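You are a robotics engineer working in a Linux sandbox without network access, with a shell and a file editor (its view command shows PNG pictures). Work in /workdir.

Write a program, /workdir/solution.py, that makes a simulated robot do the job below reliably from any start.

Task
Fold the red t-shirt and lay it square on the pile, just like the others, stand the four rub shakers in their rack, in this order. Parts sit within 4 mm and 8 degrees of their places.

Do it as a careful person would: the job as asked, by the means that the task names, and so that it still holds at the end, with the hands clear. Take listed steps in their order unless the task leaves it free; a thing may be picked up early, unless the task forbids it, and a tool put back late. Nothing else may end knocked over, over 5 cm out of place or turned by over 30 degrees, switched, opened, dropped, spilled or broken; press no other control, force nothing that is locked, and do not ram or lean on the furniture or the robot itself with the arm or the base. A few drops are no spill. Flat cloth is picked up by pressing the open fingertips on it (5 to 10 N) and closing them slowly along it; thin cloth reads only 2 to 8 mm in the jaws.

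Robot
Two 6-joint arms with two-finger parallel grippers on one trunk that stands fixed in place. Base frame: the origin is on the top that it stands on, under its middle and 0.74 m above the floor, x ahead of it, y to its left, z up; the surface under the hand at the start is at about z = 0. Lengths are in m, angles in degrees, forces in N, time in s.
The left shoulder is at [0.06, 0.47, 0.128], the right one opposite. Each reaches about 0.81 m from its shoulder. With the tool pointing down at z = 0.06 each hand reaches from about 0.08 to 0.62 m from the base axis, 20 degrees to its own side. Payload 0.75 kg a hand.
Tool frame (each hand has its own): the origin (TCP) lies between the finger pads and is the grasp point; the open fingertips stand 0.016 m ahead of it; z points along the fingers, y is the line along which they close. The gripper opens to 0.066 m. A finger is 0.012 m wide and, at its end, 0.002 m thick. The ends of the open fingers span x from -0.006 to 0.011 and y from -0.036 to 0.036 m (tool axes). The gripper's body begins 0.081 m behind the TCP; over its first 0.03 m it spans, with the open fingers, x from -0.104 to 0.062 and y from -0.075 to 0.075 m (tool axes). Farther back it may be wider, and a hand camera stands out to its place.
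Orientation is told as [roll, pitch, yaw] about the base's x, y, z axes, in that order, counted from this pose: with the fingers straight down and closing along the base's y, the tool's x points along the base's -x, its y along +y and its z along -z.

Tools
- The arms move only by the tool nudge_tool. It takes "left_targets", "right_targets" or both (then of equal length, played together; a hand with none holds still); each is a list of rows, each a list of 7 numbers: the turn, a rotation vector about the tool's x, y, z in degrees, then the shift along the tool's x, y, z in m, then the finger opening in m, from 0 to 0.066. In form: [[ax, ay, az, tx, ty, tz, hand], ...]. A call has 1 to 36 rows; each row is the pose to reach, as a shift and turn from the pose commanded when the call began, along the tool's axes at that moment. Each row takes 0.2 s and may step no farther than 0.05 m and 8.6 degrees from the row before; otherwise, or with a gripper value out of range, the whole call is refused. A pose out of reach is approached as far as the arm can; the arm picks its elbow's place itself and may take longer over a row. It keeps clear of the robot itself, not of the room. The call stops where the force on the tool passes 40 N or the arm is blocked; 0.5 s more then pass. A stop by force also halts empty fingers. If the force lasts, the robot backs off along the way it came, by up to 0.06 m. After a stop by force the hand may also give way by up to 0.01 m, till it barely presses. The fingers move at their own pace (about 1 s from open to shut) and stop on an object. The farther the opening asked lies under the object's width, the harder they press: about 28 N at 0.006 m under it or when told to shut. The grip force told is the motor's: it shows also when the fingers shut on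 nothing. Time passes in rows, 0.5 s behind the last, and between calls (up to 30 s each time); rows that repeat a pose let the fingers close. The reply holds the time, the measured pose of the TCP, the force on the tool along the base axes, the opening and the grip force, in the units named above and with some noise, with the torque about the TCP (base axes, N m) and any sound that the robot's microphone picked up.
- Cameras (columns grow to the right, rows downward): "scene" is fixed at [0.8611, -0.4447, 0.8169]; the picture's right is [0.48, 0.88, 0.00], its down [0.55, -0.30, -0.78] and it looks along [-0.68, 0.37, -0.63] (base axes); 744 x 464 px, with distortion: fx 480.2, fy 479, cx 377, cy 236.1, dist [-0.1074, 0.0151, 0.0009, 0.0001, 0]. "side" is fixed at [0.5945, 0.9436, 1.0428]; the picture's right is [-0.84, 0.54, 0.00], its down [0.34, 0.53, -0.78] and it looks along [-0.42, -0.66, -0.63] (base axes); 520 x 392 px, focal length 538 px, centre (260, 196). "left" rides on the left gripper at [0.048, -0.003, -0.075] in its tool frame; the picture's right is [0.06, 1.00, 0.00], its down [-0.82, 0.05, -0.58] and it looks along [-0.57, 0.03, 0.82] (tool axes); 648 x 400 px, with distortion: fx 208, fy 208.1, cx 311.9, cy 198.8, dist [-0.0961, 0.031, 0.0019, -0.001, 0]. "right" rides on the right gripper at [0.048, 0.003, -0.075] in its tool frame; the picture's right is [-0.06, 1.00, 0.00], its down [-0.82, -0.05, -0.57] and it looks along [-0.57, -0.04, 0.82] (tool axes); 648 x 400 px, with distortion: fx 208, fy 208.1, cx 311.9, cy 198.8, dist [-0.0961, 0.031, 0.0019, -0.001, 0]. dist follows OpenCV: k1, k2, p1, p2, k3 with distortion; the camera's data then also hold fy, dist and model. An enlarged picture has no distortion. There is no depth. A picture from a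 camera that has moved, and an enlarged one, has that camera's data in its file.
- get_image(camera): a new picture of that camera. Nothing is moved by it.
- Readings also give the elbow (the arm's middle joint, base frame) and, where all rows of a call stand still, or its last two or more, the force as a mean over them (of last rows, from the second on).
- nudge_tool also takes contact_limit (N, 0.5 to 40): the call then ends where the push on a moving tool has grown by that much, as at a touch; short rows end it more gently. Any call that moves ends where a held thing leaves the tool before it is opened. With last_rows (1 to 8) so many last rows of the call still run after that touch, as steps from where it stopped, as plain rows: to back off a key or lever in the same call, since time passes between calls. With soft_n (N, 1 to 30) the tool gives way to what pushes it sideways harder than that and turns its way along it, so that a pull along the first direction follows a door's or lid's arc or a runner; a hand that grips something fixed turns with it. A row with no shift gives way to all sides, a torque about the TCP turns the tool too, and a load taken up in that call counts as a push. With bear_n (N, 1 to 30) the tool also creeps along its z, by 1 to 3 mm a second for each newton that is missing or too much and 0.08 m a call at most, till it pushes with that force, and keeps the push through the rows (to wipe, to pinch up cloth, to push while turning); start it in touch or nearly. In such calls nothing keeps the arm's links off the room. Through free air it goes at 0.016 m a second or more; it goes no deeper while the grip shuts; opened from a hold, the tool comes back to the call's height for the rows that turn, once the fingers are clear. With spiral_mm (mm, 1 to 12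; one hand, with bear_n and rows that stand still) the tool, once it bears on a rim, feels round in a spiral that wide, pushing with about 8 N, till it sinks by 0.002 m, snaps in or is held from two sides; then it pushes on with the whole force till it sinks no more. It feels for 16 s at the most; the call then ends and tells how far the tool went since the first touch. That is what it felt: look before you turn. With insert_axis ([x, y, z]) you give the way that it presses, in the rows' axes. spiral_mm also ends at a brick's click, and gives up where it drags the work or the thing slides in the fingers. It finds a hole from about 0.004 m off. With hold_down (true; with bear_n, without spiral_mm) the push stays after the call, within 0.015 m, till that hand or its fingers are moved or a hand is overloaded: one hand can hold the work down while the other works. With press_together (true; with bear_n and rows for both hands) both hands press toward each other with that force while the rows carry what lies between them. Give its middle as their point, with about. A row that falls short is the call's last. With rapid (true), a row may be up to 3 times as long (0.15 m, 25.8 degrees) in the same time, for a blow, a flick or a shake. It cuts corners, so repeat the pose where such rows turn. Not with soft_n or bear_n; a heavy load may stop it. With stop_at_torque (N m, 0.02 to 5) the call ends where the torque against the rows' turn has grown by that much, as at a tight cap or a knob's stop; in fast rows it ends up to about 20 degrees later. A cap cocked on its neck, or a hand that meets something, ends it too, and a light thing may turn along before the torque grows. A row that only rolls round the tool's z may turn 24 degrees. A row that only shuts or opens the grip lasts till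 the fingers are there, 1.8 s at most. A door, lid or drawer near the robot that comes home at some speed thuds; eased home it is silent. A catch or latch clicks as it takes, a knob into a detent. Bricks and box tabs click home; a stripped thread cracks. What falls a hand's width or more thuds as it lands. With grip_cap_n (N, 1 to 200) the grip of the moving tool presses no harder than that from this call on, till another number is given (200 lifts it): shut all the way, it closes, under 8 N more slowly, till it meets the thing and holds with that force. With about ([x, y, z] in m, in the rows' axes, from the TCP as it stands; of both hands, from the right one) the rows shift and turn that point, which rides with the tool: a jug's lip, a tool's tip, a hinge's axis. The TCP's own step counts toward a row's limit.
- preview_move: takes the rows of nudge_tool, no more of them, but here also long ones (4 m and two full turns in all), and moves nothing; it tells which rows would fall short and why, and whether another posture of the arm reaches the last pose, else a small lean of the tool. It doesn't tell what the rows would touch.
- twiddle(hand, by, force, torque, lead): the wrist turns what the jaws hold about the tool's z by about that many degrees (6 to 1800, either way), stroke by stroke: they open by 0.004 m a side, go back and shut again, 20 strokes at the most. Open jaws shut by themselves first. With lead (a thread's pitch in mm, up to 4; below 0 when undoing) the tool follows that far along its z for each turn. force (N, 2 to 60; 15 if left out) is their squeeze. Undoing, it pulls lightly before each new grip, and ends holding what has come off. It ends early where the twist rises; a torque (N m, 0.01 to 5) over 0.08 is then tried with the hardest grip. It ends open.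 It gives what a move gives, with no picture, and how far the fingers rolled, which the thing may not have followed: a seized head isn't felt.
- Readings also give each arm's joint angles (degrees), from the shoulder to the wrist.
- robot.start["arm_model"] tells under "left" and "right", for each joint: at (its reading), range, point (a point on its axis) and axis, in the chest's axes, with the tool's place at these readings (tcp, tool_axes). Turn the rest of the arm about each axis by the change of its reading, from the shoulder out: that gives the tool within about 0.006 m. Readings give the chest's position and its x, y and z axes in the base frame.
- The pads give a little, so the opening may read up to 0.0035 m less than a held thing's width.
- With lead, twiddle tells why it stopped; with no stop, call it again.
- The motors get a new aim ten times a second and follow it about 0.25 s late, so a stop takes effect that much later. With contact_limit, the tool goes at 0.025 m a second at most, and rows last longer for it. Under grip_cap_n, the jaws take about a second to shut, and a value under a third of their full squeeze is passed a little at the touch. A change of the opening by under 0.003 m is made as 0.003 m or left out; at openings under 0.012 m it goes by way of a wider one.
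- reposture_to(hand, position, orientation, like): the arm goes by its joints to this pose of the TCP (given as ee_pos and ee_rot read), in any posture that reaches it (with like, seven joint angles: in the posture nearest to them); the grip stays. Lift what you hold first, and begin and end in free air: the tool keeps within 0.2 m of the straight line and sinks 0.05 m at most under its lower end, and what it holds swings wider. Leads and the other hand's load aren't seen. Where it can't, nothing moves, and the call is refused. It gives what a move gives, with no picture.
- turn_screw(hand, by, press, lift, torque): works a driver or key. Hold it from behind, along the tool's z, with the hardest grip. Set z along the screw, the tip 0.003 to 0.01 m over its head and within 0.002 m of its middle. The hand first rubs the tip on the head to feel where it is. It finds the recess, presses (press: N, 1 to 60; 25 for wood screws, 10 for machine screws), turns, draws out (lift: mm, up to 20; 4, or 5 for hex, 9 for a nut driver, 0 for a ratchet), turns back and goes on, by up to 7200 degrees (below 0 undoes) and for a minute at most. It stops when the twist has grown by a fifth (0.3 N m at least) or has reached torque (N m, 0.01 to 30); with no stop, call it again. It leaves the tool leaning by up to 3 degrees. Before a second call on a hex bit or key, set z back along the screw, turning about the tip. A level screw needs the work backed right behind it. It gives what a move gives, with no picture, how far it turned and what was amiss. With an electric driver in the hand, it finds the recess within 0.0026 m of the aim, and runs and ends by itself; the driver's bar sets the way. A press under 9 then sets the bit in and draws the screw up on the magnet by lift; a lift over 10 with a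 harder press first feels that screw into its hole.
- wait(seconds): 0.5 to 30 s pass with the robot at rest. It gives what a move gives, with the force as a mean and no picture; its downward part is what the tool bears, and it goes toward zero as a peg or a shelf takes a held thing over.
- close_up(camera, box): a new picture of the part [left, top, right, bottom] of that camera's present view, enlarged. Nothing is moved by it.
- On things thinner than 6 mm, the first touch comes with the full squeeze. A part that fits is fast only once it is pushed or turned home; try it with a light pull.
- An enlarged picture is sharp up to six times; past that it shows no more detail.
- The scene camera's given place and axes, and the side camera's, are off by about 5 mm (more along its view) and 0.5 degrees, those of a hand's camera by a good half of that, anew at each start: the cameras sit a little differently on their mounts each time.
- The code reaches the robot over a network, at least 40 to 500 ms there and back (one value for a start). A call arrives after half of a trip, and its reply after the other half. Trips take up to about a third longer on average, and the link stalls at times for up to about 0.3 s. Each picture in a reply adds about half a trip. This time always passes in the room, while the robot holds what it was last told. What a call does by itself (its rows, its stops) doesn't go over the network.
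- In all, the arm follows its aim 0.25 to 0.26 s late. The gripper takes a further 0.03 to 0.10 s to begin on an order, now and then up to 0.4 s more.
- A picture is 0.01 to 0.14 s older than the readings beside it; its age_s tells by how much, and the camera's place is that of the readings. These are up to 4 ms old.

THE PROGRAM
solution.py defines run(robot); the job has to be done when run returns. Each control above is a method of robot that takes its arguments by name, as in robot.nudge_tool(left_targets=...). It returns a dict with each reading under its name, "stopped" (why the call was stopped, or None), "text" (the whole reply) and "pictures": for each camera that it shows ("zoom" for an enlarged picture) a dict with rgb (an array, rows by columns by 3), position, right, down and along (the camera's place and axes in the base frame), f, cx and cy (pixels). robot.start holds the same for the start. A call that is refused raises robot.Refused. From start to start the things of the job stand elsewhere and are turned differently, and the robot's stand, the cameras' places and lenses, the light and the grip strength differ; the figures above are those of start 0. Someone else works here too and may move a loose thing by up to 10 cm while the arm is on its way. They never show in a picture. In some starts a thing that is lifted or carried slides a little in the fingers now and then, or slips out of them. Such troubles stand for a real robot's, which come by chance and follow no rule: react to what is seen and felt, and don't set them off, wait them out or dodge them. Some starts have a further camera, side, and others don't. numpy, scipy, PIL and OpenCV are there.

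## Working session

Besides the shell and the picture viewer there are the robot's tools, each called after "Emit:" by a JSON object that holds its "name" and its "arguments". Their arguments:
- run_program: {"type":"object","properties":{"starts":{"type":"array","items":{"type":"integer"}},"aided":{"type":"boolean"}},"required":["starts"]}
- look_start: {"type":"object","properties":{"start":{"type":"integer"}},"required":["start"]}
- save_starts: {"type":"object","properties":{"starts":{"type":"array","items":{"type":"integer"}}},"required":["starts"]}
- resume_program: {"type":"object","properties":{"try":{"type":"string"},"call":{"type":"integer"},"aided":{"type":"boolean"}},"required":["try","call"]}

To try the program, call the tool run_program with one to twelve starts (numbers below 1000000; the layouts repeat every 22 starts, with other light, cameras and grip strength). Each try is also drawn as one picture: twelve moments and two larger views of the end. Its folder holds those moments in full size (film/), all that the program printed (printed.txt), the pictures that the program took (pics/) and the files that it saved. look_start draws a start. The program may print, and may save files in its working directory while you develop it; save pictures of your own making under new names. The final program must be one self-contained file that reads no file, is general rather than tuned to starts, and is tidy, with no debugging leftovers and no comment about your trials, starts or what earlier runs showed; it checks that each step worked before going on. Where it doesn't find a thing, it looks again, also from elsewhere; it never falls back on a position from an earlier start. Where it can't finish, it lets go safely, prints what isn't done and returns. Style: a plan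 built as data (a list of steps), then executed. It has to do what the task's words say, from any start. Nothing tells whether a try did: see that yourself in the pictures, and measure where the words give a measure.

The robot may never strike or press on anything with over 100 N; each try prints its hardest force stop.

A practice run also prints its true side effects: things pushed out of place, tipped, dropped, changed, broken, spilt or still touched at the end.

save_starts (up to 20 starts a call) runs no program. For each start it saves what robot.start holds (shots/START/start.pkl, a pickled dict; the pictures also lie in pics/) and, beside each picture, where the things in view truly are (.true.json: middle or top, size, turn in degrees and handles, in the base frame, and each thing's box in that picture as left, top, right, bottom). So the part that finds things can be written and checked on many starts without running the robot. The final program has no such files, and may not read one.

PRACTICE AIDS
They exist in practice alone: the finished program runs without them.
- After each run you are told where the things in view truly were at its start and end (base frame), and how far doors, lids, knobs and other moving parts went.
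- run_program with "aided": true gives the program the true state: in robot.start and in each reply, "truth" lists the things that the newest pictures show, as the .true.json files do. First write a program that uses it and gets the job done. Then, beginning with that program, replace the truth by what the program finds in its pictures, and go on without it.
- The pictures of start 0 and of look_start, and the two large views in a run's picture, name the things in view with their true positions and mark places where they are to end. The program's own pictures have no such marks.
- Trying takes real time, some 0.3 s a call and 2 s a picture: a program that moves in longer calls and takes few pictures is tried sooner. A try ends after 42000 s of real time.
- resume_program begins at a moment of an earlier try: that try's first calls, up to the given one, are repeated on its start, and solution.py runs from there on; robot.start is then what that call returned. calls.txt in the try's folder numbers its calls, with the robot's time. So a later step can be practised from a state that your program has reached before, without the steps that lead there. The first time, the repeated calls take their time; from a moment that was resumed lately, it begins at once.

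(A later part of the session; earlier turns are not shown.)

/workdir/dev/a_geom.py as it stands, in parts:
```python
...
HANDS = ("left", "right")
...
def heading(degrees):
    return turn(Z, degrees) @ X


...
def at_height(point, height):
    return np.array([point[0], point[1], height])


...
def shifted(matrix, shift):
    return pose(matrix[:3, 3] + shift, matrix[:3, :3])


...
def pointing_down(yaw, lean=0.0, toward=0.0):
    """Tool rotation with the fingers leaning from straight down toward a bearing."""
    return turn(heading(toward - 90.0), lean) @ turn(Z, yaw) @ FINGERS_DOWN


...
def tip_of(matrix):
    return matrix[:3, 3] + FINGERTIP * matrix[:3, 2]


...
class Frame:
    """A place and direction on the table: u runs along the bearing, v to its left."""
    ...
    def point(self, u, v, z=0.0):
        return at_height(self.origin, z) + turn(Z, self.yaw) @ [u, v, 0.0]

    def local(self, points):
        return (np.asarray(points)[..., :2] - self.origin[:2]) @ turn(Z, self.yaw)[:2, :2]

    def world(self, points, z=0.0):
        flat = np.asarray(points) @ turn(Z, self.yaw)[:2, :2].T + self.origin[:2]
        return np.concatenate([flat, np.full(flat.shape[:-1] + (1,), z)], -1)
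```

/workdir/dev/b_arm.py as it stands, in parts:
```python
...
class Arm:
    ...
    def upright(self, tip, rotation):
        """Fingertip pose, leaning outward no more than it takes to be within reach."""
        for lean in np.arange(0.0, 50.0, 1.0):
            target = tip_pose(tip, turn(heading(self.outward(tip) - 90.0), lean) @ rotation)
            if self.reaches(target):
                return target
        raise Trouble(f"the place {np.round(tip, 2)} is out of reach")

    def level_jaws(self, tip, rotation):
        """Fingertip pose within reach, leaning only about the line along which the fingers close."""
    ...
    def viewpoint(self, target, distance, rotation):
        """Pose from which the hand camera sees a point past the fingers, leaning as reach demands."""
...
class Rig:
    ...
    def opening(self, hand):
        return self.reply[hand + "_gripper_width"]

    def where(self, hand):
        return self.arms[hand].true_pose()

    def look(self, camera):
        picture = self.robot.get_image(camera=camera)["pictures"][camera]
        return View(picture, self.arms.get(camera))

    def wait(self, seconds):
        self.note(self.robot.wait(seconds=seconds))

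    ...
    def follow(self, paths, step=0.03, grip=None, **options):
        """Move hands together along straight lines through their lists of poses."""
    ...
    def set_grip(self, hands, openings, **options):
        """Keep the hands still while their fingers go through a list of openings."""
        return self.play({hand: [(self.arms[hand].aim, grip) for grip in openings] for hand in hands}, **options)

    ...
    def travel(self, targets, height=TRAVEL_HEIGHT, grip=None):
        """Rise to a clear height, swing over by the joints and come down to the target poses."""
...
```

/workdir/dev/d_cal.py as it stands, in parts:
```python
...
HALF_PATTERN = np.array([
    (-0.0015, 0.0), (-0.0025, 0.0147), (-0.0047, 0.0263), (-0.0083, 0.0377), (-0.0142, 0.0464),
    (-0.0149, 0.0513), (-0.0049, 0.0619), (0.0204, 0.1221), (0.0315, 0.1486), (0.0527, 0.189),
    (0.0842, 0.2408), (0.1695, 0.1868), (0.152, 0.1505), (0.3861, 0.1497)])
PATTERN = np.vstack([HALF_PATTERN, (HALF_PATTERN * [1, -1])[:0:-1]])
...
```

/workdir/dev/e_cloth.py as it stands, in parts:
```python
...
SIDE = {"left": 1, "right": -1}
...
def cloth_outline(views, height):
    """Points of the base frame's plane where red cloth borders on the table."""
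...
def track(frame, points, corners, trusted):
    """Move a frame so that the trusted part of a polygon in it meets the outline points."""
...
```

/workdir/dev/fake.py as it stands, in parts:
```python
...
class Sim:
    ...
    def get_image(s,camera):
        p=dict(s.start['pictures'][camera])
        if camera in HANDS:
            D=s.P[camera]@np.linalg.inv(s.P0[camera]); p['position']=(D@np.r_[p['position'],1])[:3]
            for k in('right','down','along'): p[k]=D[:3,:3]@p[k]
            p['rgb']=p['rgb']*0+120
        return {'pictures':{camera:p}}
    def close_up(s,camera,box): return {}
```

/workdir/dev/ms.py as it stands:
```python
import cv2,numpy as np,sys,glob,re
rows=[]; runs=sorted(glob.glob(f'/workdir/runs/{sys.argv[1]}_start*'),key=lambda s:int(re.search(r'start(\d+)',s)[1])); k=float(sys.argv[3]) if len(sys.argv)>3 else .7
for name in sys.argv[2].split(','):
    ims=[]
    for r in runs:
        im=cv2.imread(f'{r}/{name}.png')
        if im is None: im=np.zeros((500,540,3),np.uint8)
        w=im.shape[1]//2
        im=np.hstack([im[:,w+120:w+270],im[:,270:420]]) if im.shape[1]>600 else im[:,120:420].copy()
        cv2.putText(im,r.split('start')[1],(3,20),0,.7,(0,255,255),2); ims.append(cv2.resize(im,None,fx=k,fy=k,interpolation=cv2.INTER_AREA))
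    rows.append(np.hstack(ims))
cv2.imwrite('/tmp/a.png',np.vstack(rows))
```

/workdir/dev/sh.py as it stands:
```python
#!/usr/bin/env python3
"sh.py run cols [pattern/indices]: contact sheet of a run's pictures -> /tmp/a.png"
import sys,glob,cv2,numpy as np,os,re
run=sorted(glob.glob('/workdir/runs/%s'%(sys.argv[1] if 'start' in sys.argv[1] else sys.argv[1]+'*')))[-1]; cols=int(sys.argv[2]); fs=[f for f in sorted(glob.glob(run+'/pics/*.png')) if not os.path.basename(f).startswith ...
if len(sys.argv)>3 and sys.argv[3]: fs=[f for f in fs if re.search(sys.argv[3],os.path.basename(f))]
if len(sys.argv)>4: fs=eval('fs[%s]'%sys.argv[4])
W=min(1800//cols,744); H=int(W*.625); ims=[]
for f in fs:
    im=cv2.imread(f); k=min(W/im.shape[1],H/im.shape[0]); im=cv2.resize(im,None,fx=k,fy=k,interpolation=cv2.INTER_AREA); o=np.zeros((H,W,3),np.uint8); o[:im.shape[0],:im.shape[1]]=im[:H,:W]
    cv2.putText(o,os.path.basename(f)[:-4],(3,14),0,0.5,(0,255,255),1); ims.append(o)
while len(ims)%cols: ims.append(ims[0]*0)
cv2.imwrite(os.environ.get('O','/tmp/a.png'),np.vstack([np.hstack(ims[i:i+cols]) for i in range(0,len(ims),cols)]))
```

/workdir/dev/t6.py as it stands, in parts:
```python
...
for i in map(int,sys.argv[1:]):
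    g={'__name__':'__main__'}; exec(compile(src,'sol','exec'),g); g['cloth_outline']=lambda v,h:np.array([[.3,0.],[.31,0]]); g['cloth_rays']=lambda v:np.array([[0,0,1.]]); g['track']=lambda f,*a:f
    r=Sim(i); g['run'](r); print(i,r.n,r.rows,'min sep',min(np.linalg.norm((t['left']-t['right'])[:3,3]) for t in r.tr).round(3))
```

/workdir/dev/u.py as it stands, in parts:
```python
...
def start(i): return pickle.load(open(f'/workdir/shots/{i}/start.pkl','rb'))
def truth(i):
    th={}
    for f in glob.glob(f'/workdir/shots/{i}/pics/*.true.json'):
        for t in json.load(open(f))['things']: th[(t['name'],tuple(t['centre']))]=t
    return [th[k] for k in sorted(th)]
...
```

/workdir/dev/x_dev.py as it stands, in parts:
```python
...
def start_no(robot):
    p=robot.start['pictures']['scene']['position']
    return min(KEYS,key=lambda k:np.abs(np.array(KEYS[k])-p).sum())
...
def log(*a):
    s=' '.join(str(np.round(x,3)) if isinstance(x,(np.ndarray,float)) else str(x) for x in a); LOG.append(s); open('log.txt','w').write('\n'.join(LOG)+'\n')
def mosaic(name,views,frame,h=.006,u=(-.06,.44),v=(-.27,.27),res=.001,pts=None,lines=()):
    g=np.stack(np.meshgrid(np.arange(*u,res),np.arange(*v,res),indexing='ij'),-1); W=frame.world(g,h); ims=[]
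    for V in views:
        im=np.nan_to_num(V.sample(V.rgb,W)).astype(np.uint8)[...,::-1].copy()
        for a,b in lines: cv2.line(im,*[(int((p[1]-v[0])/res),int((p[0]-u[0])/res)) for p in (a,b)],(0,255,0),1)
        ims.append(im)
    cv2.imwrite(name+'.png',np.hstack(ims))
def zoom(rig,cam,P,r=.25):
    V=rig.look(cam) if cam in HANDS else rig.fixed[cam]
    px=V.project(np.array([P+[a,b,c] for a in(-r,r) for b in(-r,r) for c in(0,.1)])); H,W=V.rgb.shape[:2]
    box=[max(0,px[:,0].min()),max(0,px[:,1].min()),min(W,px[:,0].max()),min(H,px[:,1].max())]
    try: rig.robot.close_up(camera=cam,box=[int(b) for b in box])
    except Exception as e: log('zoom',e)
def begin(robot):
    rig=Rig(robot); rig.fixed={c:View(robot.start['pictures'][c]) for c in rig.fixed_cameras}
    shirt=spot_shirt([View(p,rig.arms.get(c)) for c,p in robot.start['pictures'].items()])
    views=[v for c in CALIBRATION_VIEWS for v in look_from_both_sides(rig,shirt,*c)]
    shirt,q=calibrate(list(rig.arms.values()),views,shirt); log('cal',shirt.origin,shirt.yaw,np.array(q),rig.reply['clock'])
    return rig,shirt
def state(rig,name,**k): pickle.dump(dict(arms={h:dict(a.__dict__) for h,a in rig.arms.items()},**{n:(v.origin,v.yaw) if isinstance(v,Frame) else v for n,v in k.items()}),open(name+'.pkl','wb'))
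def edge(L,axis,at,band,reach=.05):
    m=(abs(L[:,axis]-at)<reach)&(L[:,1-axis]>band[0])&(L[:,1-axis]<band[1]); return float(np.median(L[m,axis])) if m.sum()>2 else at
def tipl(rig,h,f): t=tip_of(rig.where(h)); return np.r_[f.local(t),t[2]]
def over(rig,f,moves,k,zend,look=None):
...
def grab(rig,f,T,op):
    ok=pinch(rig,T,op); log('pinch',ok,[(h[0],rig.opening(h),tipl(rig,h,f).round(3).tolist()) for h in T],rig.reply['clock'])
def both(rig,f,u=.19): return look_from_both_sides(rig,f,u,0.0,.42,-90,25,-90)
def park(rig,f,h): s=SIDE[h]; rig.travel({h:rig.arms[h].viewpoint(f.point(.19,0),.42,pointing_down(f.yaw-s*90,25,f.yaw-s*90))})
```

```bash
cd /workdir/dev; cat ../runs/010*/log.txt; python3 sh.py 010 2
```

```text
True [-0.001  0.101  0.011] [7.6, 2.0, -2.4] None
True [-0.002  0.081  0.012] [7.4, 1.3, -1.9] None
True [0.001 0.059 0.012] [7.6, 1.5, -0.6] None
True [-0.    0.04  0.01] [7.0, 0.8, -2.6] None
```

View /tmp/a.png

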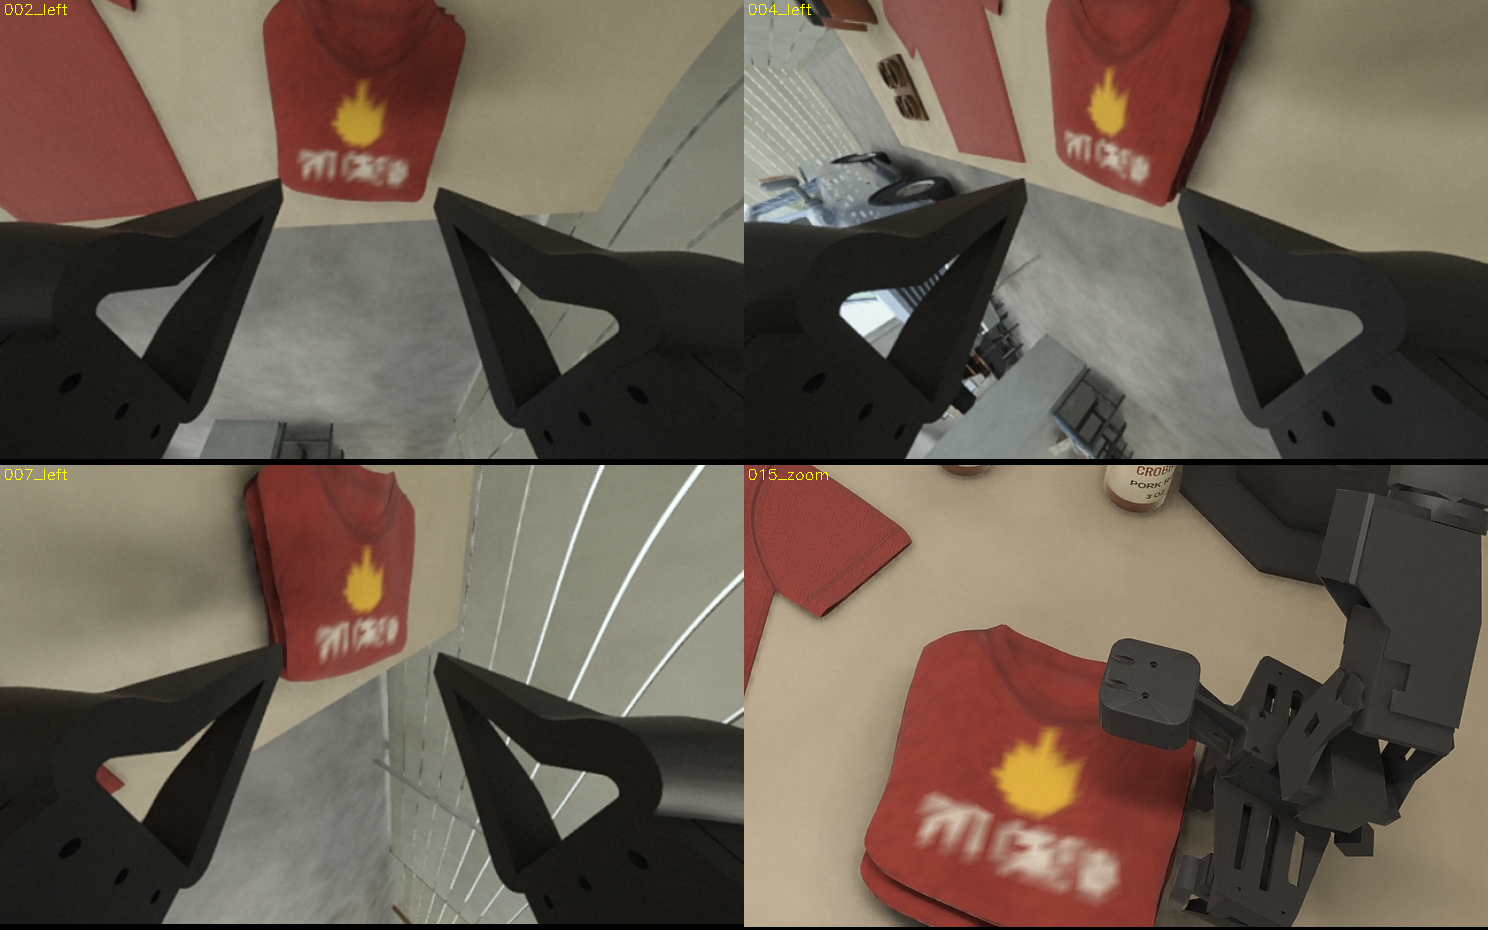

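```bash
cd /workdir/dev
python3 - <<'E'
import cv2,numpy as np
rows=[]
for name,k in (('h0',0),('m0',0),('h1',1),('m1',1)):
    ims=[]
    for n in (2,7,13,14,21,22,28,29):
        im=cv2.imread(f'/workdir/runs/008_start{n}/{name}.png'); im=im[200:480,540+270:540+470] if k==0 else im[200:480,70:270][:,::-1]
        im=im.copy(); cv2.putText(im,f'{n} {name}',(3,20),0,.6,(0,255,255),2); ims.append(im)
    rows.append(np.hstack(ims))
cv2.imwrite('/tmp/a.png',np.vstack(rows))
E
grep -A1 "^pinch" ../runs/008_start28/log.txt | head -5
```

```text
pinch True [('l', 0.0025, [0.37, 0.136, 0.009])] 43.6
 end True [(0.0025, [0.357, 0.071, 0.025])] 
--
pinch True [('l', 0.0031, [0.104, 0.213, 0.018])] 64.2
 end True [(0.0031, [0.109, -0.004, 0.022])] 
```

View /tmp/a.png

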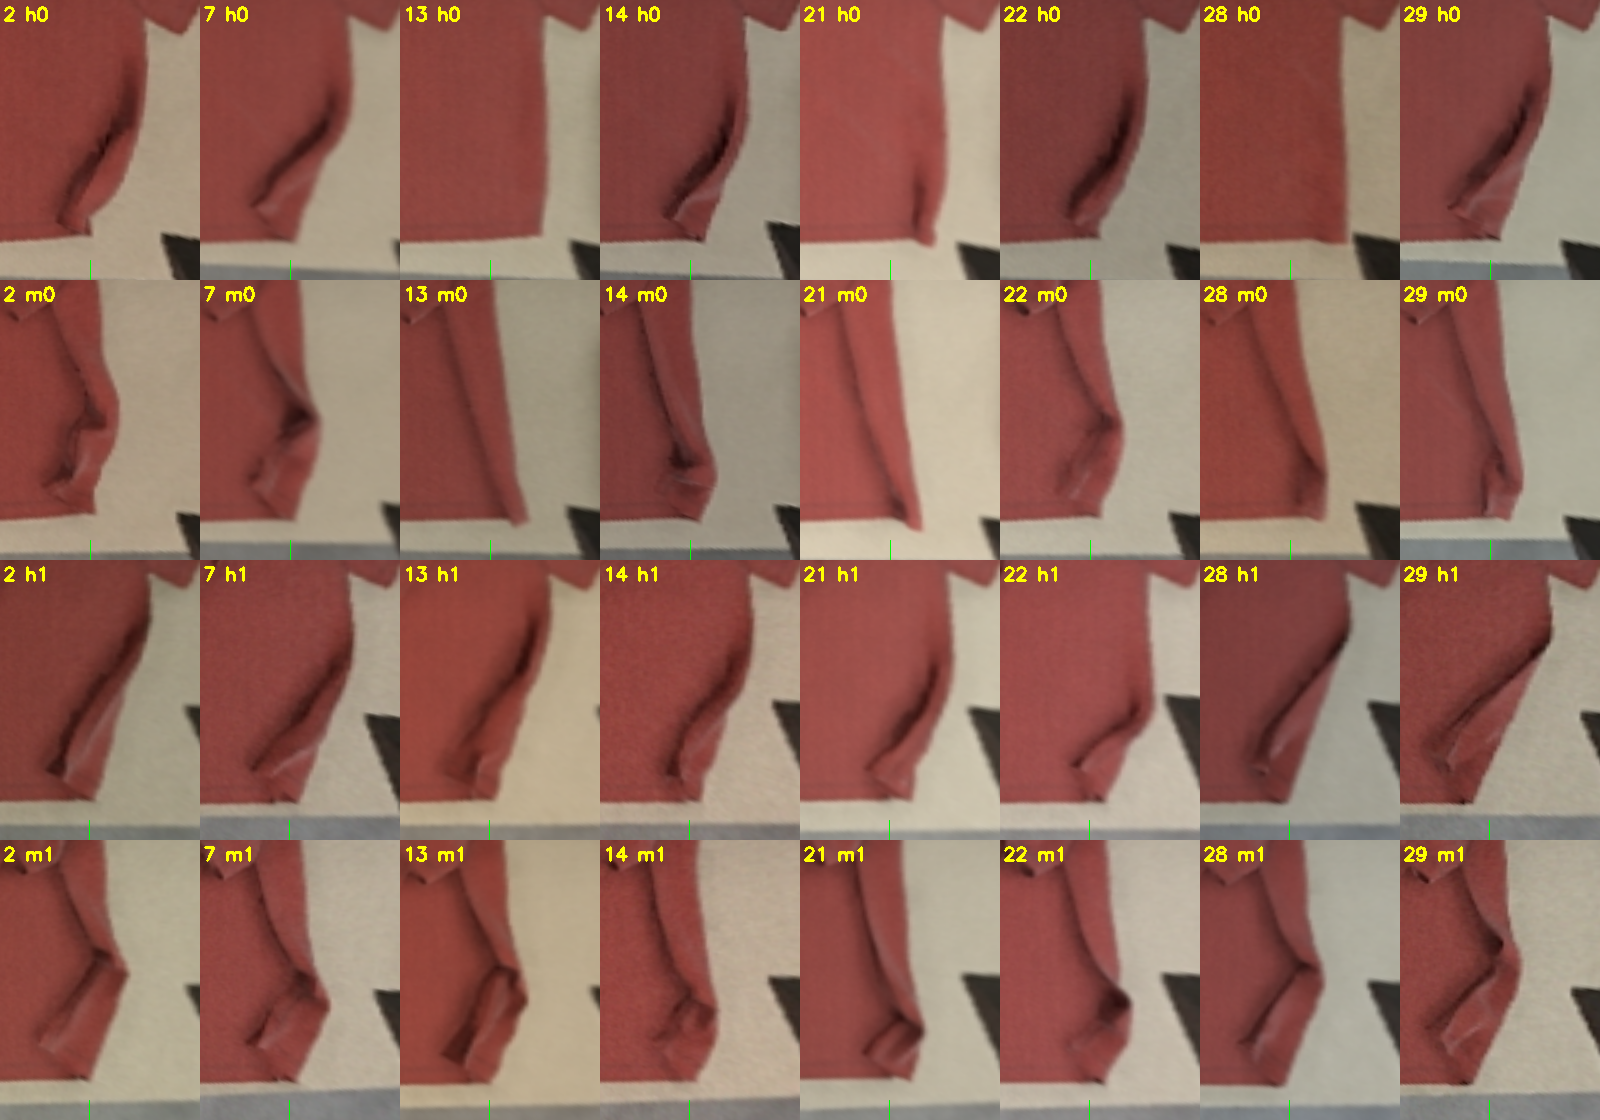

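```bash
cd /workdir/dev
cat > x5.py <<'E'
MID,UP=(.121,.205),(.103,.216)
# sleeve pt, du_mid, du_end, k, turn
VAR={2:(MID,0,-.015,.6,1),7:(MID,.03,-.015,.6,2),13:(UP,.03,-.02,.6,1),14:(UP,0,-.02,.45,2),
     21:(MID,-.02,-.005,1.1,1),28:(MID,.04,-.025,.8,2),22:(MID,.015,-.01,.4,1),29:(UP,-.02,-.005,1.1,2)}
def release(rig,f,ends,way):
    rig.set_grip(list(ends),[.03]); P={}
    for h,e in ends.items():
        t=tip_of(e)+f.world(np.array(way))-f.point(0,0); P[h]=[rig.arms[h].upright(t,e[:3,:3]),rig.arms[h].upright(t+.06*Z,e[:3,:3])]
    rig.follow(P,step=.02)
def tpile(rig,off):
    t=max([t for t in rig.robot.get_image(camera='scene')['truth'] if t['name'].startswith('folded')],key=lambda t:t['centre'][2]); return Frame(at_height(t['centre'],0)+off,t['yaw']-90)
def push(rig,pile,goal,s):
    arm=rig.arms['left']; d=pile.local(goal); c=np.array([np.clip(d[0]/d[1]*s*.098,-.04,.04),s*.098]); R=pointing_down(pile.yaw-90,18,pile.yaw-s*90)
    rig.travel({'left':arm.upright(pile.point(c[0],s*.13,.012),R)},height=.19,grip=.066)
    ok=rig.follow({'left':[arm.upright(pile.point(*(c+d*t),.012),R) for t in (0,.5,1)]},step=.012)
    rig.follow({'left':[arm.upright(pile.point(*(c+d+[0,s*.03]),z),R) for z in (.02,.15)]}); log('push',ok,d)
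def rect(L):
    L=L[np.linalg.norm(L-np.median(L,0),axis=1)<.2]; (c,(a,b),ang)=cv2.minAreaRect((L*1000).astype(np.float32)); return np.array(c)/1000,(ang+45)%90-45
def run(robot):
    n=start_no(robot); tr=robot.start['truth']; rig,shirt=begin(robot); log(n,VAR[n]); (su,sv),dm,du,k,tv=VAR[n]; F=.09
    t=[t for t in tr if t['name']=='red t-shirt'][0]; off=shirt.point(.18,0)-at_height(t['centre'],0); home=tpile(rig,off)
    poly=PATTERN; G=[((-.06,y),(-.02,y)) for y in(-.09,.09)]+[((.4,y),(.44,y)) for y in(-.09,.09)]; U=(.04,.12,.2,.28,.36)
    park(rig,shirt,'right')
    for i,hand in enumerate(HANDS):
        s=SIDE[hand]; arm=rig.arms[hand]; R=lambda a:pointing_down(shirt.yaw+s*a)
        grab(rig,shirt,{hand:arm.level_jaws(shirt.point(su,s*sv,.004),R(-32))},.03)
        ve=2*F-sv+.022; d=(sv-ve)/2
        P=[arm.upright(shirt.point(su+a,s*(sv-2*d*t),z),R(-32+64*t)) for t,a,z in((.25,dm*.6,.006+k*d/2),(.5,dm,k*d),(.8,dm*.8+du*.2,.014+k*d*.4),(1,du,.022))]
        rig.follow({hand:P},step=.02); release(rig,shirt,{hand:P[-1]},(0,-s*.015))
        for attempt in (0,1):
            views=both(rig,shirt); pts=cloth_outline(views,.005); old=shirt
            shirt=track(shirt,pts,poly,lambda p:(p[:,1]*s<.06)&(abs(p[:,1])<.27)&(p[:,0]<.45))
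            L=shirt.local(pts); f=[edge(L,1,s*.1,(u-.015,u+.015),.06) for u in U]; log('fold',s,np.array(f)); mosaic('hm'[attempt]+'%d'%i,views,shirt,lines=G)
            Q=L*[1,s]; Q=Q[(Q[:,0]>.27)&(Q[:,0]<.42)&(Q[:,1]<.17)]; c=Q[np.argsort(Q[:,1])[-2:]].mean(0); log('hemcorner',c)
            if attempt or c[1]<.118 or c[0]>.372: mosaic('m%d'%i,views,shirt,lines=G); break
            a=c-[0,.011]; grab(rig,shirt,{hand:arm.level_jaws(shirt.point(a[0],s*a[1],.004),R(0))},.03)
            P=[arm.upright(shirt.point(u,s*v,z),R(0)) for u,v,z in((a[0]+.01,.1,.045),(.368,.065,.04),(.376,.04,.018))]
            rig.follow({hand:P},step=.02); release(rig,shirt,{hand:P[-1]},(0,-s*.015))
        if i==0: poly=np.vstack([HALF_PATTERN[:7],[(.008,f[0])],np.c_[U,f],[(.386,f[-1])],PATTERN[14:]])
        state(rig,'s%d'%i,shirt=shirt,home=home,off=off)
    hem=edge(L,0,.386,(-.03,.03)); E={s:edge(L,1,s*.09,(.33,.38)) for s in(1,-1)}
    R={h:pointing_down(shirt.yaw-s*90,28,shirt.yaw-s*90) for h,s in SIDE.items()}
    M={h:((hem-.013,E[s]-s*.018),(.035,s*(E[1]-E[-1]-.036)/2),R[h],R[h]) for h,s in SIDE.items()}
    grab(rig,shirt,{h:rig.arms[h].level_jaws(shirt.point(*m[0],.012),m[2]) for h,m in M.items()},.036)
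    over(rig,shirt,M,.8,.028)
    views=both(rig,shirt,.1); mosaic('m2',views,shirt,h=.012,lines=G); zoom(rig,'scene',shirt.point(.1,0),.15); state(rig,'s2',shirt=shirt,home=home,off=off)
    c0=shirt.point(.095,0); c1=np.array([.245,-.05,0])
    if tv==1:
        arm=rig.arms['left']; P=[arm.upright(at_height(c0+(c1-c0)*t,.012),pointing_down(60-180*t)) for t in np.linspace(0,1,7)]
        rig.travel({'left':shifted(P[0],.03*Z)},grip=.066); rig.follow({'left':[shifted(P[0],.008*Z)]},step=.01); rig.set_grip(['left'],[.066]*3,bear_n=4); z=tip_of(rig.where('left'))[2]; log('press',z)
        ok=rig.follow({'left':[shifted(p,(z-.012)*Z) for p in P[1:]]},step=.01,bear_n=4); log('turned',ok,tip_of(rig.where('left')))
    else:
        P={h:[rig.arms[h].upright(at_height(c0+(c1-c0)*t-s*.075*heading(shirt.yaw-180*t),.012),R[h]) for t in np.linspace(0,1,13)] for h,s in SIDE.items()}
        rig.travel({h:shifted(P[h][0],.03*Z) for h in P},grip=.012); rig.follow({h:[shifted(P[h][0],.008*Z)] for h in P},step=.01); B=dict(bear_n=3,insert_axis=(-P['left'][0][2,:3]).tolist())
        rig.set_grip(HANDS,[.012]*3,**B); z={h:tip_of(rig.where(h))[2] for h in P}; log('press',z)
        ok=rig.follow({h:[shifted(p,(z[h]-.012)*Z) for p in P[h][1:]] for h in P},step=.012,**B); log('turned',ok,[tip_of(rig.where(h)).round(3) for h in P])
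    rig.follow({h:[shifted(rig.where(h),.05*Z)] for h in (HANDS[:tv])}); rig.set_grip(HANDS,[.066])
    pk=Frame(c1,0); views=both(rig,pk,0); mosaic('m3',views,pk,h=.012,u=(-.25,.25)); zoom(rig,'scene',c1,.15)
    L=pk.local(cloth_outline(views,.012)); c,a=rect(L[np.linalg.norm(L,axis=1)<.19]); pk=Frame(pk.point(*c),a); L=pk.local(cloth_outline(views,.012)); log('pack',pk.origin,a)
    nose=edge(L,0,-.1,(-.06,.06)); E={s:edge(L,1,s*.09,(nose+.015,nose+.05)) for s in(1,-1)}; log('nose',nose,E); state(rig,'s3',pk=pk,home=home,off=off,nose=nose,E=E)
    push(rig,home,np.array([min(home.origin[0],.37),.17,0]),1); park(rig,shirt,'left'); pile=tpile(rig,off); log('pile',pile.origin,pile.yaw-home.yaw)
    Rf=lambda f:{h:pointing_down(f.yaw-s*90,28,f.yaw-s*90) for h,s in SIDE.items()}; R=Rf(pk); w=(E[1]-E[-1])/2-.02; mid=(E[1]+E[-1])/2
    grab(rig,pk,{h:rig.arms[h].level_jaws(pk.point(nose+.018,mid+s*w,.02),R[h]) for h,s in SIDE.items()},.046)
    def at(f,u,v,z): return {h:rig.arms[h].upright(f.point(u,v+s*w,z),Rf(f)[h]) for h,s in SIDE.items()}
    def go(*W,step=.02): ok=rig.follow({h:[x[h] for x in W] for h in HANDS},step=step); log('go',ok,[rig.opening(h) for h in HANDS],'' if ok else rig.reply['text'][:300]); return W[-1]
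    go(at(pk,nose+.05,mid,.09),at(pk,nose+.11,mid,.18),at(pk,nose+.13,mid,.30)); zoom(rig,'scene',pk.point(0,0,.12),.18)
    go(at(pile,-.115,0,.30),at(pile,-.115,0,.265)); rig.wait(1); zoom(rig,'scene',pile.point(0,0,.1),.2)
    e=go(*[at(pile,a,0,z) for a,z in((-.08,.235),(0,.18),(.055,.125),(.082,.09))],step=.015); log('laid',[tipl(rig,h,pile).round(3) for h in HANDS])
    release(rig,pile,e,(.015,0)); rig.set_grip(HANDS,[.066])
    mosaic('m4',both(rig,pile,0),pile,h=.075,u=(-.25,.25)); zoom(rig,'scene',pile.point(0,0,.0),.15); state(rig,'s4',pile=pile,home=home,off=off)
    rig.travel({'right':rig.arms['right'].upright(np.array([.3,-.3,.25]),pointing_down(0))})
    push(rig,pile,home.origin,-1); pile=tpile(rig,off); log('back',pile.origin-home.origin,pile.yaw-home.yaw)
    rig.travel({'left':rig.arms['left'].viewpoint(pile.point(-.02,0,.08),.38,pointing_down(pile.yaw))}); mosaic('m5',[rig.look('left')],pile,h=.075,u=(-.25,.25)); zoom(rig,'scene',pile.point(0,0,.0),.15)
E
./mk a_geom.py b_arm.py c_view.py d_cal.py e_cloth.py x_dev.py x5.py
python3 - <<'E'
s=open('fake.py').read().replace("return {'pictures':{camera:p}}","return {'pictures':{camera:p},'truth':s.truth(camera)}").replace("    def close_up","""    def truth(s,c):
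        s.k=getattr(s,'k',0)+(c=='scene')
        return [dict(t,centre=[min(t['centre'][0],.37),.17,t['centre'][2]]) if s.k==2 else t for t in s.start['truth']]
    def close_up""")
open('fake.py','w').write(s)
s=open('t6.py').read().replace("np.array([[.3,0.],[.31,0]])","np.array([[.45,-.08],[.46,-.08],[.15,-.14],[.15,.04],[.34,.04],[.34,-.14]])"); open('t6.py','w').write(s)
E
python3 -W ignore t6.py 2 7 13 14 21 28 22 29 2>&1 | tail -12 && tail -12 /tmp/w/log.txt
```

```text
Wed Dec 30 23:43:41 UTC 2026
2 75 572 min sep 0.145
7 74 545 min sep 0.131
13 87 657 min sep 0.143
14 74 546 min sep 0.133
21 75 569 min sep 0.143
28 86 646 min sep 0.129
22 75 565 min sep 0.144
29 74 558 min sep 0.131
turned True [array([ 0.32, -0.05,  0.03]), array([ 0.17, -0.05,  0.03])]
pack [ 0.24 -0.05  0.  ] 0.0
nose -0.1 {1: 0.09, -1: -0.09}
push True [ 0.   -0.15]
pile [0.36 0.19 0.  ] 0.0
pinch True [('l', 0.003, [-0.083, 0.069, 0.044]), ('r', 0.003, [-0.085, -0.07, 0.038])] 129.2
go True [0.003, 0.003] 
go True [0.003, 0.003] 
go True [0.003, 0.003] 
laid [array([0.09, 0.07, 0.09]), array([ 0.09, -0.07,  0.1 ])]
push True [0.01 0.14]
back [0. 0. 0.] 0.0
```

```bash
cd /workdir/dev; sed -i 's/,13:(UP,.03/,36:(UP,.03/' x5.py; ./mk a_geom.py b_arm.py c_view.py d_cal.py e_cloth.py x_dev.py x5.py
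```

```text
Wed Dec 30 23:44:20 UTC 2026
```

Emit:
{"name": "run_program", "arguments": {"starts": [2,7,36,14,21,28,22,29], "aided": true}}

```text
start 2: the program ran to its end; ended at 176 s after 104 calls; force stops 0; side effects: none; picture: runs/011_start2/film.png
truly, at the start (base frame, m): red t-shirt middle [0.305, -0.05, 0.002], its own corners (two of the hem, then the upper outer ends) [[0.505, 0.107, 0.002], [0.515, -0.194, 0.003], [0.212, -0.284, 0.003], [0.196, 0.176, 0.003]], the middle of its top edge [0.125, -0.057, 0.002], 100% lying open; rub shaker middle [0.198, -0.483, 0.046], turned -76.0 degrees; rub shaker middle [0.199, -0.374, 0.046], turned -17.0 degrees; rub shaker middle [0.111, 0.206, 0.046], turned -147.0 degrees; rub shaker middle [0.11, 0.336, 0.046], turned 127.0 degrees; folded red t-shirt middle [0.39, 0.347, 0.051], turned 81.0 degrees; folded red t-shirt middle [0.397, 0.346, 0.03], turned 82.0 degrees; display rack middle [0.36, -0.395, 0.014], turned 90.0 degrees; folded red t-shirt middle [0.392, 0.353, 0.01], turned 79.0 degrees
truly, at the end (base frame, m): red t-shirt middle [0.43, 0.336, 0.075], its own corners (two of the hem, then the upper outer ends) [[0.355, 0.241, 0.062], [0.424, 0.43, 0.054], [0.398, 0.304, 0.066], [0.381, 0.368, 0.067]], the middle of its top edge [0.315, 0.362, 0.063], 32% lying open; rub shaker middle [0.198, -0.483, 0.046], turned -76.0 degrees; rub shaker middle [0.199, -0.374, 0.046], turned -17.0 degrees; rub shaker middle [0.111, 0.206, 0.046], turned -147.0 degrees; rub shaker middle [0.11, 0.336, 0.046], turned 127.0 degrees; display rack middle [0.36, -0.395, 0.014], turned 90.0 degrees; folded red t-shirt middle [0.394, 0.347, 0.051], turned 80.0 degrees; folded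 red t-shirt middle [0.4, 0.346, 0.03], turned 82.0 degrees; folded red t-shirt middle [0.394, 0.351, 0.01], turned 80.0 degrees

start 7: the program ran to its end; ended at 191 s after 101 calls; force stops 0; side effects: none; picture: runs/011_start7/film.png
truly, at the start (base frame, m): red t-shirt middle [0.319, -0.055, 0.002], its own corners (two of the hem, then the upper outer ends) [[0.52, 0.101, 0.002], [0.528, -0.2, 0.002], [0.224, -0.288, 0.003], [0.212, 0.172, 0.003]], the middle of its top edge [0.139, -0.06, 0.002], 100% lying open; rub shaker middle [0.066, -0.306, 0.046], turned -34.0 degrees; rub shaker middle [0.21, -0.403, 0.046], turned 54.0 degrees; rub shaker middle [0.054, 0.335, 0.046], turned 129.0 degrees; rub shaker middle [0.125, 0.191, 0.046], turned 137.0 degrees; display rack middle [0.36, -0.395, 0.014], turned 90.0 degrees; folded red t-shirt middle [0.39, 0.308, 0.051], turned 84.0 degrees; folded red t-shirt middle [0.396, 0.308, 0.03], turned 85.0 degrees; folded red t-shirt middle [0.391, 0.314, 0.01], turned 82.0 degrees
truly, at the end (base frame, m): red t-shirt middle [0.443, 0.308, 0.07], its own corners (two of the hem, then the upper outer ends) [[0.401, 0.225, 0.072], [0.409, 0.392, 0.072], [0.419, 0.278, 0.069], [0.383, 0.324, 0.073]], the middle of its top edge [0.314, 0.321, 0.063], 32% lying open; rub shaker middle [0.066, -0.306, 0.046], turned -34.0 degrees; rub shaker middle [0.21, -0.403, 0.046], turned 54.0 degrees; rub shaker middle [0.054, 0.335, 0.046], turned 129.0 degrees; rub shaker middle [0.125, 0.191, 0.046], turned 137.0 degrees; display rack middle [0.36, -0.395, 0.014], turned 90.0 degrees; folded red t-shirt middle [0.391, 0.314, 0.051], turned 86.0 degrees; folded red t-shirt middle [0.396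, 0.311, 0.03], turned 87.0 degrees; folded red t-shirt middle [0.39, 0.315, 0.01], turned 86.0 degrees

start 36: the program ran to its end; ended at 212 s after 102 calls; force stops 0; side effects: none; picture: runs/011_start36/film.png
truly, at the start (base frame, m): red t-shirt middle [0.305, -0.05, 0.002], its own corners (two of the hem, then the upper outer ends) [[0.505, 0.108, 0.002], [0.515, -0.194, 0.003], [0.212, -0.284, 0.003], [0.196, 0.176, 0.003]], the middle of its top edge [0.125, -0.056, 0.002], 100% lying open; rub shaker middle [0.232, -0.478, 0.046], turned 170.0 degrees; rub shaker middle [0.157, -0.369, 0.046], turned -166.0 degrees; rub shaker middle [0.212, 0.449, 0.046], turned 123.0 degrees; rub shaker middle [0.121, 0.278, 0.046], turned -7.0 degrees; display rack middle [0.36, -0.395, 0.014], turned 90.0 degrees; folded red t-shirt middle [0.404, 0.277, 0.051], turned 92.0 degrees; folded red t-shirt middle [0.409, 0.275, 0.03], turned 93.0 degrees; folded red t-shirt middle [0.403, 0.282, 0.01], turned 90.0 degrees
truly, at the end (base frame, m): red t-shirt middle [0.447, 0.277, 0.073], its own corners (two of the hem, then the upper outer ends) [[0.396, 0.217, 0.065], [0.43, 0.391, 0.055], [0.433, 0.239, 0.073], [0.388, 0.297, 0.078]], the middle of its top edge [0.321, 0.292, 0.063], 33% lying open; rub shaker middle [0.232, -0.478, 0.046], turned 170.0 degrees; rub shaker middle [0.157, -0.369, 0.046], turned -166.0 degrees; rub shaker middle [0.212, 0.449, 0.046], turned 123.0 degrees; rub shaker middle [0.121, 0.278, 0.046], turned -7.0 degrees; display rack middle [0.36, -0.395, 0.014], turned 90.0 degrees; folded red t-shirt middle [0.408, 0.278, 0.051], turned 91.0 degrees; folded red t-shirt middle [0.414, 0.277, 0.03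], turned 93.0 degrees; folded red t-shirt middle [0.406, 0.281, 0.01], turned 91.0 degrees

start 14: the program ran to its end; ended at 182 s after 104 calls; force stops 0; side effects: none; picture: runs/011_start14/film.png
truly, at the start (base frame, m): red t-shirt middle [0.305, -0.05, 0.002], its own corners (two of the hem, then the upper outer ends) [[0.505, 0.108, 0.002], [0.515, -0.194, 0.003], [0.212, -0.284, 0.003], [0.196, 0.176, 0.003]], the middle of its top edge [0.125, -0.056, 0.002], 100% lying open; rub shaker middle [0.232, -0.478, 0.046], turned 170.0 degrees; rub shaker middle [0.157, -0.369, 0.046], turned -166.0 degrees; rub shaker middle [0.212, 0.449, 0.046], turned 123.0 degrees; rub shaker middle [0.121, 0.278, 0.046], turned -7.0 degrees; display rack middle [0.36, -0.395, 0.014], turned 90.0 degrees; folded red t-shirt middle [0.404, 0.277, 0.051], turned 92.0 degrees; folded red t-shirt middle [0.409, 0.275, 0.03], turned 93.0 degrees; folded red t-shirt middle [0.403, 0.282, 0.01], turned 90.0 degrees
truly, at the end (base frame, m): red t-shirt middle [0.477, 0.27, 0.071], its own corners (two of the hem, then the upper outer ends) [[0.456, 0.175, 0.053], [0.486, 0.348, 0.069], [0.439, 0.231, 0.062], [0.416, 0.289, 0.063]], the middle of its top edge [0.347, 0.29, 0.063], 30% lying open; rub shaker middle [0.232, -0.478, 0.046], turned 170.0 degrees; rub shaker middle [0.157, -0.369, 0.046], turned -166.0 degrees; rub shaker middle [0.212, 0.449, 0.046], turned 123.0 degrees; rub shaker middle [0.121, 0.278, 0.046], turned -7.0 degrees; display rack middle [0.36, -0.395, 0.014], turned 90.0 degrees; folded red t-shirt middle [0.411, 0.272, 0.051], turned 90.0 degrees; folded red t-shirt middle [0.416, 0.271, 0.03], turned 92.0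 degrees; folded red t-shirt middle [0.409, 0.275, 0.01], turned 90.0 degrees

start 21: the program ran to its end; ended at 243 s after 123 calls; force stops 0; side effects: none; picture: runs/011_start21/film.png
truly, at the start (base frame, m): red t-shirt middle [0.295, -0.048, 0.002], its own corners (two of the hem, then the upper outer ends) [[0.495, 0.109, 0.002], [0.505, -0.192, 0.002], [0.202, -0.282, 0.003], [0.186, 0.178, 0.003]], the middle of its top edge [0.115, -0.055, 0.002], 100% lying open; rub shaker middle [0.136, -0.321, 0.046], turned -69.0 degrees; rub shaker middle [0.248, -0.574, 0.046], turned -96.0 degrees; rub shaker middle [0.195, 0.406, 0.046], turned -167.0 degrees; rub shaker middle [0.097, 0.26, 0.046], turned -81.0 degrees; display rack middle [0.36, -0.395, 0.014], turned 90.0 degrees; folded red t-shirt middle [0.363, 0.284, 0.051], turned 81.0 degrees; folded red t-shirt middle [0.37, 0.283, 0.03], turned 82.0 degrees; folded red t-shirt middle [0.365, 0.29, 0.01], turned 80.0 degrees
truly, at the end (base frame, m): red t-shirt middle [0.409, 0.281, 0.072], its own corners (two of the hem, then the upper outer ends) [[0.347, 0.187, 0.019], [0.35, 0.342, 0.064], [0.388, 0.255, 0.066], [0.346, 0.307, 0.065]], the middle of its top edge [0.302, 0.319, 0.063], 32% lying open; rub shaker middle [0.136, -0.321, 0.046], turned -69.0 degrees; rub shaker middle [0.248, -0.574, 0.046], turned -96.0 degrees; rub shaker middle [0.195, 0.406, 0.046], turned -167.0 degrees; rub shaker middle [0.097, 0.26, 0.046], turned -81.0 degrees; display rack middle [0.36, -0.395, 0.014], turned 90.0 degrees; folded red t-shirt middle [0.365, 0.283, 0.051], turned 82.0 degrees; folded red t-shirt middle [0.371, 0.283, 0.03], turned 83.0 degrees; folded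 red t-shirt middle [0.366, 0.288, 0.01], turned 81.0 degrees

start 28: the program ran to its end; ended at 198 s after 101 calls; force stops 0; side effects: none; picture: runs/011_start28/film.png
truly, at the start (base frame, m): red t-shirt middle [0.305, 0.05, 0.002], its own corners (two of the hem, then the upper outer ends) [[0.505, 0.207, 0.002], [0.515, -0.094, 0.003], [0.212, -0.184, 0.003], [0.196, 0.276, 0.003]], the middle of its top edge [0.125, 0.043, 0.002], 100% lying open; rub shaker middle [0.351, -0.422, 0.046], turned 36.0 degrees; rub shaker middle [0.027, -0.323, 0.046], turned -27.0 degrees; rub shaker middle [0.209, 0.529, 0.046], turned 155.0 degrees; rub shaker middle [0.032, 0.225, 0.046], turned -40.0 degrees; display rack middle [0.36, -0.295, 0.014], turned 90.0 degrees; folded red t-shirt middle [0.389, 0.408, 0.051], turned 82.0 degrees; folded red t-shirt middle [0.396, 0.408, 0.03], turned 84.0 degrees; folded red t-shirt middle [0.391, 0.414, 0.01], turned 81.0 degrees
truly, at the end (base frame, m): red t-shirt middle [0.449, 0.387, 0.076], its own corners (two of the hem, then the upper outer ends) [[0.384, 0.347, 0.066], [0.449, 0.463, 0.063], [0.423, 0.372, 0.066], [0.387, 0.42, 0.062]], the middle of its top edge [0.333, 0.452, 0.063], 29% lying open; rub shaker middle [0.351, -0.422, 0.046], turned 36.0 degrees; rub shaker middle [0.027, -0.323, 0.046], turned -27.0 degrees; rub shaker middle [0.209, 0.529, 0.046], turned 155.0 degrees; rub shaker middle [0.032, 0.225, 0.046], turned -40.0 degrees; display rack middle [0.36, -0.295, 0.014], turned 90.0 degrees; folded red t-shirt middle [0.403, 0.404, 0.051], turned 76.0 degrees; folded red t-shirt middle [0.41, 0.403, 0.03], turned 78.0 degrees; folded red t-shirt middle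 [0.403, 0.407, 0.01], turned 78.0 degrees

start 22: the program ran to its end; ended at 194 s after 106 calls; force stops 0; side effects: none; picture: runs/011_start22/film.png
truly, at the start (base frame, m): red t-shirt middle [0.305, -0.05, 0.002], its own corners (two of the hem, then the upper outer ends) [[0.505, 0.108, 0.002], [0.515, -0.194, 0.003], [0.212, -0.284, 0.003], [0.196, 0.176, 0.003]], the middle of its top edge [0.125, -0.056, 0.002], 100% lying open; rub shaker middle [0.208, -0.424, 0.046], turned 27.0 degrees; rub shaker middle [0.227, -0.565, 0.046], turned 57.0 degrees; rub shaker middle [0.006, 0.283, 0.046], turned -51.0 degrees; rub shaker middle [0.117, 0.256, 0.046], turned -150.0 degrees; display rack middle [0.36, -0.395, 0.014], turned 90.0 degrees; folded red t-shirt middle [0.354, 0.302, 0.051], turned 73.0 degrees; folded red t-shirt middle [0.363, 0.301, 0.03], turned 74.0 degrees; folded red t-shirt middle [0.359, 0.308, 0.01], turned 71.0 degrees
truly, at the end (base frame, m): red t-shirt middle [0.378, 0.285, 0.076], its own corners (two of the hem, then the upper outer ends) [[0.314, 0.215, 0.05], [0.358, 0.362, 0.071], [0.337, 0.307, 0.062], [0.329, 0.32, 0.07]], the middle of its top edge [0.26, 0.32, 0.056], 32% lying open; rub shaker middle [0.208, -0.424, 0.046], turned 27.0 degrees; rub shaker middle [0.227, -0.565, 0.046], turned 57.0 degrees; rub shaker middle [0.006, 0.283, 0.046], turned -51.0 degrees; rub shaker middle [0.117, 0.256, 0.046], turned -150.0 degrees; display rack middle [0.36, -0.395, 0.014], turned 90.0 degrees; folded red t-shirt middle [0.361, 0.295, 0.051], turned 74.0 degrees; folded red t-shirt middle [0.369, 0.294, 0.03], turned 76.0 degrees; folded red t-shirt middle [0.364, 0.298, 0.01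], turned 76.0 degrees

start 29: the program ran to its end; ended at 237 s after 127 calls; force stops 0; side effects: none; picture: runs/011_start29/film.png
truly, at the start (base frame, m): red t-shirt middle [0.319, -0.055, 0.002], its own corners (two of the hem, then the upper outer ends) [[0.52, 0.101, 0.002], [0.528, -0.2, 0.002], [0.224, -0.288, 0.003], [0.212, 0.172, 0.003]], the middle of its top edge [0.139, -0.06, 0.002], 100% lying open; rub shaker middle [0.066, -0.306, 0.046], turned -34.0 degrees; rub shaker middle [0.21, -0.403, 0.046], turned 54.0 degrees; rub shaker middle [0.054, 0.335, 0.046], turned 129.0 degrees; rub shaker middle [0.125, 0.191, 0.046], turned 137.0 degrees; display rack middle [0.36, -0.395, 0.014], turned 90.0 degrees; folded red t-shirt middle [0.39, 0.308, 0.051], turned 84.0 degrees; folded red t-shirt middle [0.396, 0.308, 0.03], turned 85.0 degrees; folded red t-shirt middle [0.391, 0.314, 0.01], turned 82.0 degrees
truly, at the end (base frame, m): red t-shirt middle [0.457, 0.306, 0.067], its own corners (two of the hem, then the upper outer ends) [[0.398, 0.245, 0.064], [0.428, 0.372, 0.069], [0.426, 0.285, 0.068], [0.404, 0.353, 0.073]], the middle of its top edge [0.334, 0.337, 0.063], 30% lying open; rub shaker middle [0.066, -0.306, 0.046], turned -34.0 degrees; rub shaker middle [0.21, -0.403, 0.046], turned 54.0 degrees; rub shaker middle [0.054, 0.335, 0.046], turned 129.0 degrees; rub shaker middle [0.125, 0.191, 0.046], turned 137.0 degrees; display rack middle [0.36, -0.395, 0.014], turned 90.0 degrees; folded red t-shirt middle [0.394, 0.306, 0.051], turned 83.0 degrees; folded red t-shirt middle [0.4, 0.306, 0.03], turned 85.0 degrees; folded red t-shirt middle [0.394, 0.31, 0.01], turned 83.0 degrees
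```

```bash
cd /workdir/runs; for n in 2 7 14 21 22 28 29 36; do echo "== $n"; grep -E '^(fold|hemc|press|pack|turned F|go F|pile|back|pinch False| end False)' 011_start$n/log.txt | cut -c1-150 | tr '\n' ';' | sed 's/  */ /g;s/0\./\./g'; echo; done; python3 ../dev/ms.py 011 m1,m2,m3,m5 .72
```

```text
== 2
fold 1 [.09 .08 .087 .089 .093];hemcorner [.382 .107];fold -1 [-.082 -.084 -.085 -.088 -.09 ];hemcorner [.383 .105];press .016;pack [ .259 -.055 . ] 8.042;pile [.365 .175 . ] 2.0;back [.004 . . ] -1.0;
== 7
fold 1 [.085 .081 .085 .09 .09 ];hemcorner [.382 .099];fold -1 [-.091 -.089 -.095 -.097 -.1 ];hemcorner [.385 .114];press {'left': np.float64(.012608512673496337), 'right': np.float64(.014583446641630108)};pack [ .268 -.044 . ] 25.792;pile [.378 .174 . ] 3.0;back [.001 .006 . ] 2.0;
== 14
fold 1 [.082 .084 .081 .089 .091];hemcorner [.386 .104];fold -1 [-.086 -.084 -.085 -.086 -.088];hemcorner [.377 .102];press {'left': np.float64(.013176867286446244), 'right': np.float64(.015145429895350377)};pack [ .261 -.052 . ] 2.144;pile [.397 .173 . ] 3.0;back [ .007 -.005 . ] -2.0;
== 21
fold 1 [.084 .077 .099 .129 .094];hemcorner [.335 .147];fold 1 [.085 .079 .083 .088 .089];hemcorner [.276 .093];fold -1 [-.087 -.09 -.102 -.149 -.095];hemcorner [.338 .159];fold -1 [-.087 -.09 -.094 -.096 -.098];hemcorner [.274 .1 ];press .011;pack [ .251 -.058 . ] 8.524;pile [.361 .174 . ] 2.0;back [ .002 -.001 . ] 1.0;
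== 22
fold 1 [.09 .088 .089 .091 .098];hemcorner [.382 .112];fold -1 [-.093 -.093 -.097 -.104 -.109];hemcorner [.379 .118];press .015;pack [ .259 -.061 . ] 12.905;pile [.341 .172 . ] 4.0;back [ .007 -.007 . ] 1.0;
== 28
fold 1 [.059 .069 .077 .078 .078];hemcorner [.378 .081];fold -1 [-.085 -.086 -.09 -.096 -.097];hemcorner [.384 .107];press {'left': np.float64(.01566704238485702), 'right': np.float64(.012748557129138941)};pack [ .264 -.039 . ] 17.94;pile [.368 .174 . ] .0;back [ .014 -.004 . ] -6.0;
== 29
fold 1 [.085 .089 .096 .131 .099];hemcorner [.339 .148];fold 1 [.085 .09 .085 .088 .09 ];hemcorner [.274 .094];fold -1 [-.086 -.088 -.118 -.151 -.096];hemcorner [.344 .16 ];fold -1 [-.091 -.091 -.094 -.091 -.091];hemcorner [.274 .101];press {'left': np.float64(.012625214748986034), 'right': np.float64(.013347843979040132)};pack [ .259 -.055 . ] 19.583;pile [.378 .175 . ] 3.0;back [ .004 -.002 . ] -1.0;
== 36
fold 1 [.085 .076 .076 .078 .079];hemcorner [.384 .09 ];fold -1 [-.073 -.082 -.087 -.099 -.104];hemcorner [.374 .11 ];press .013;pack [ .268 -.056 . ] 16.671;pile [.398 .177 . ] 3.0;back [.004 .001 . ] -1.0;
```

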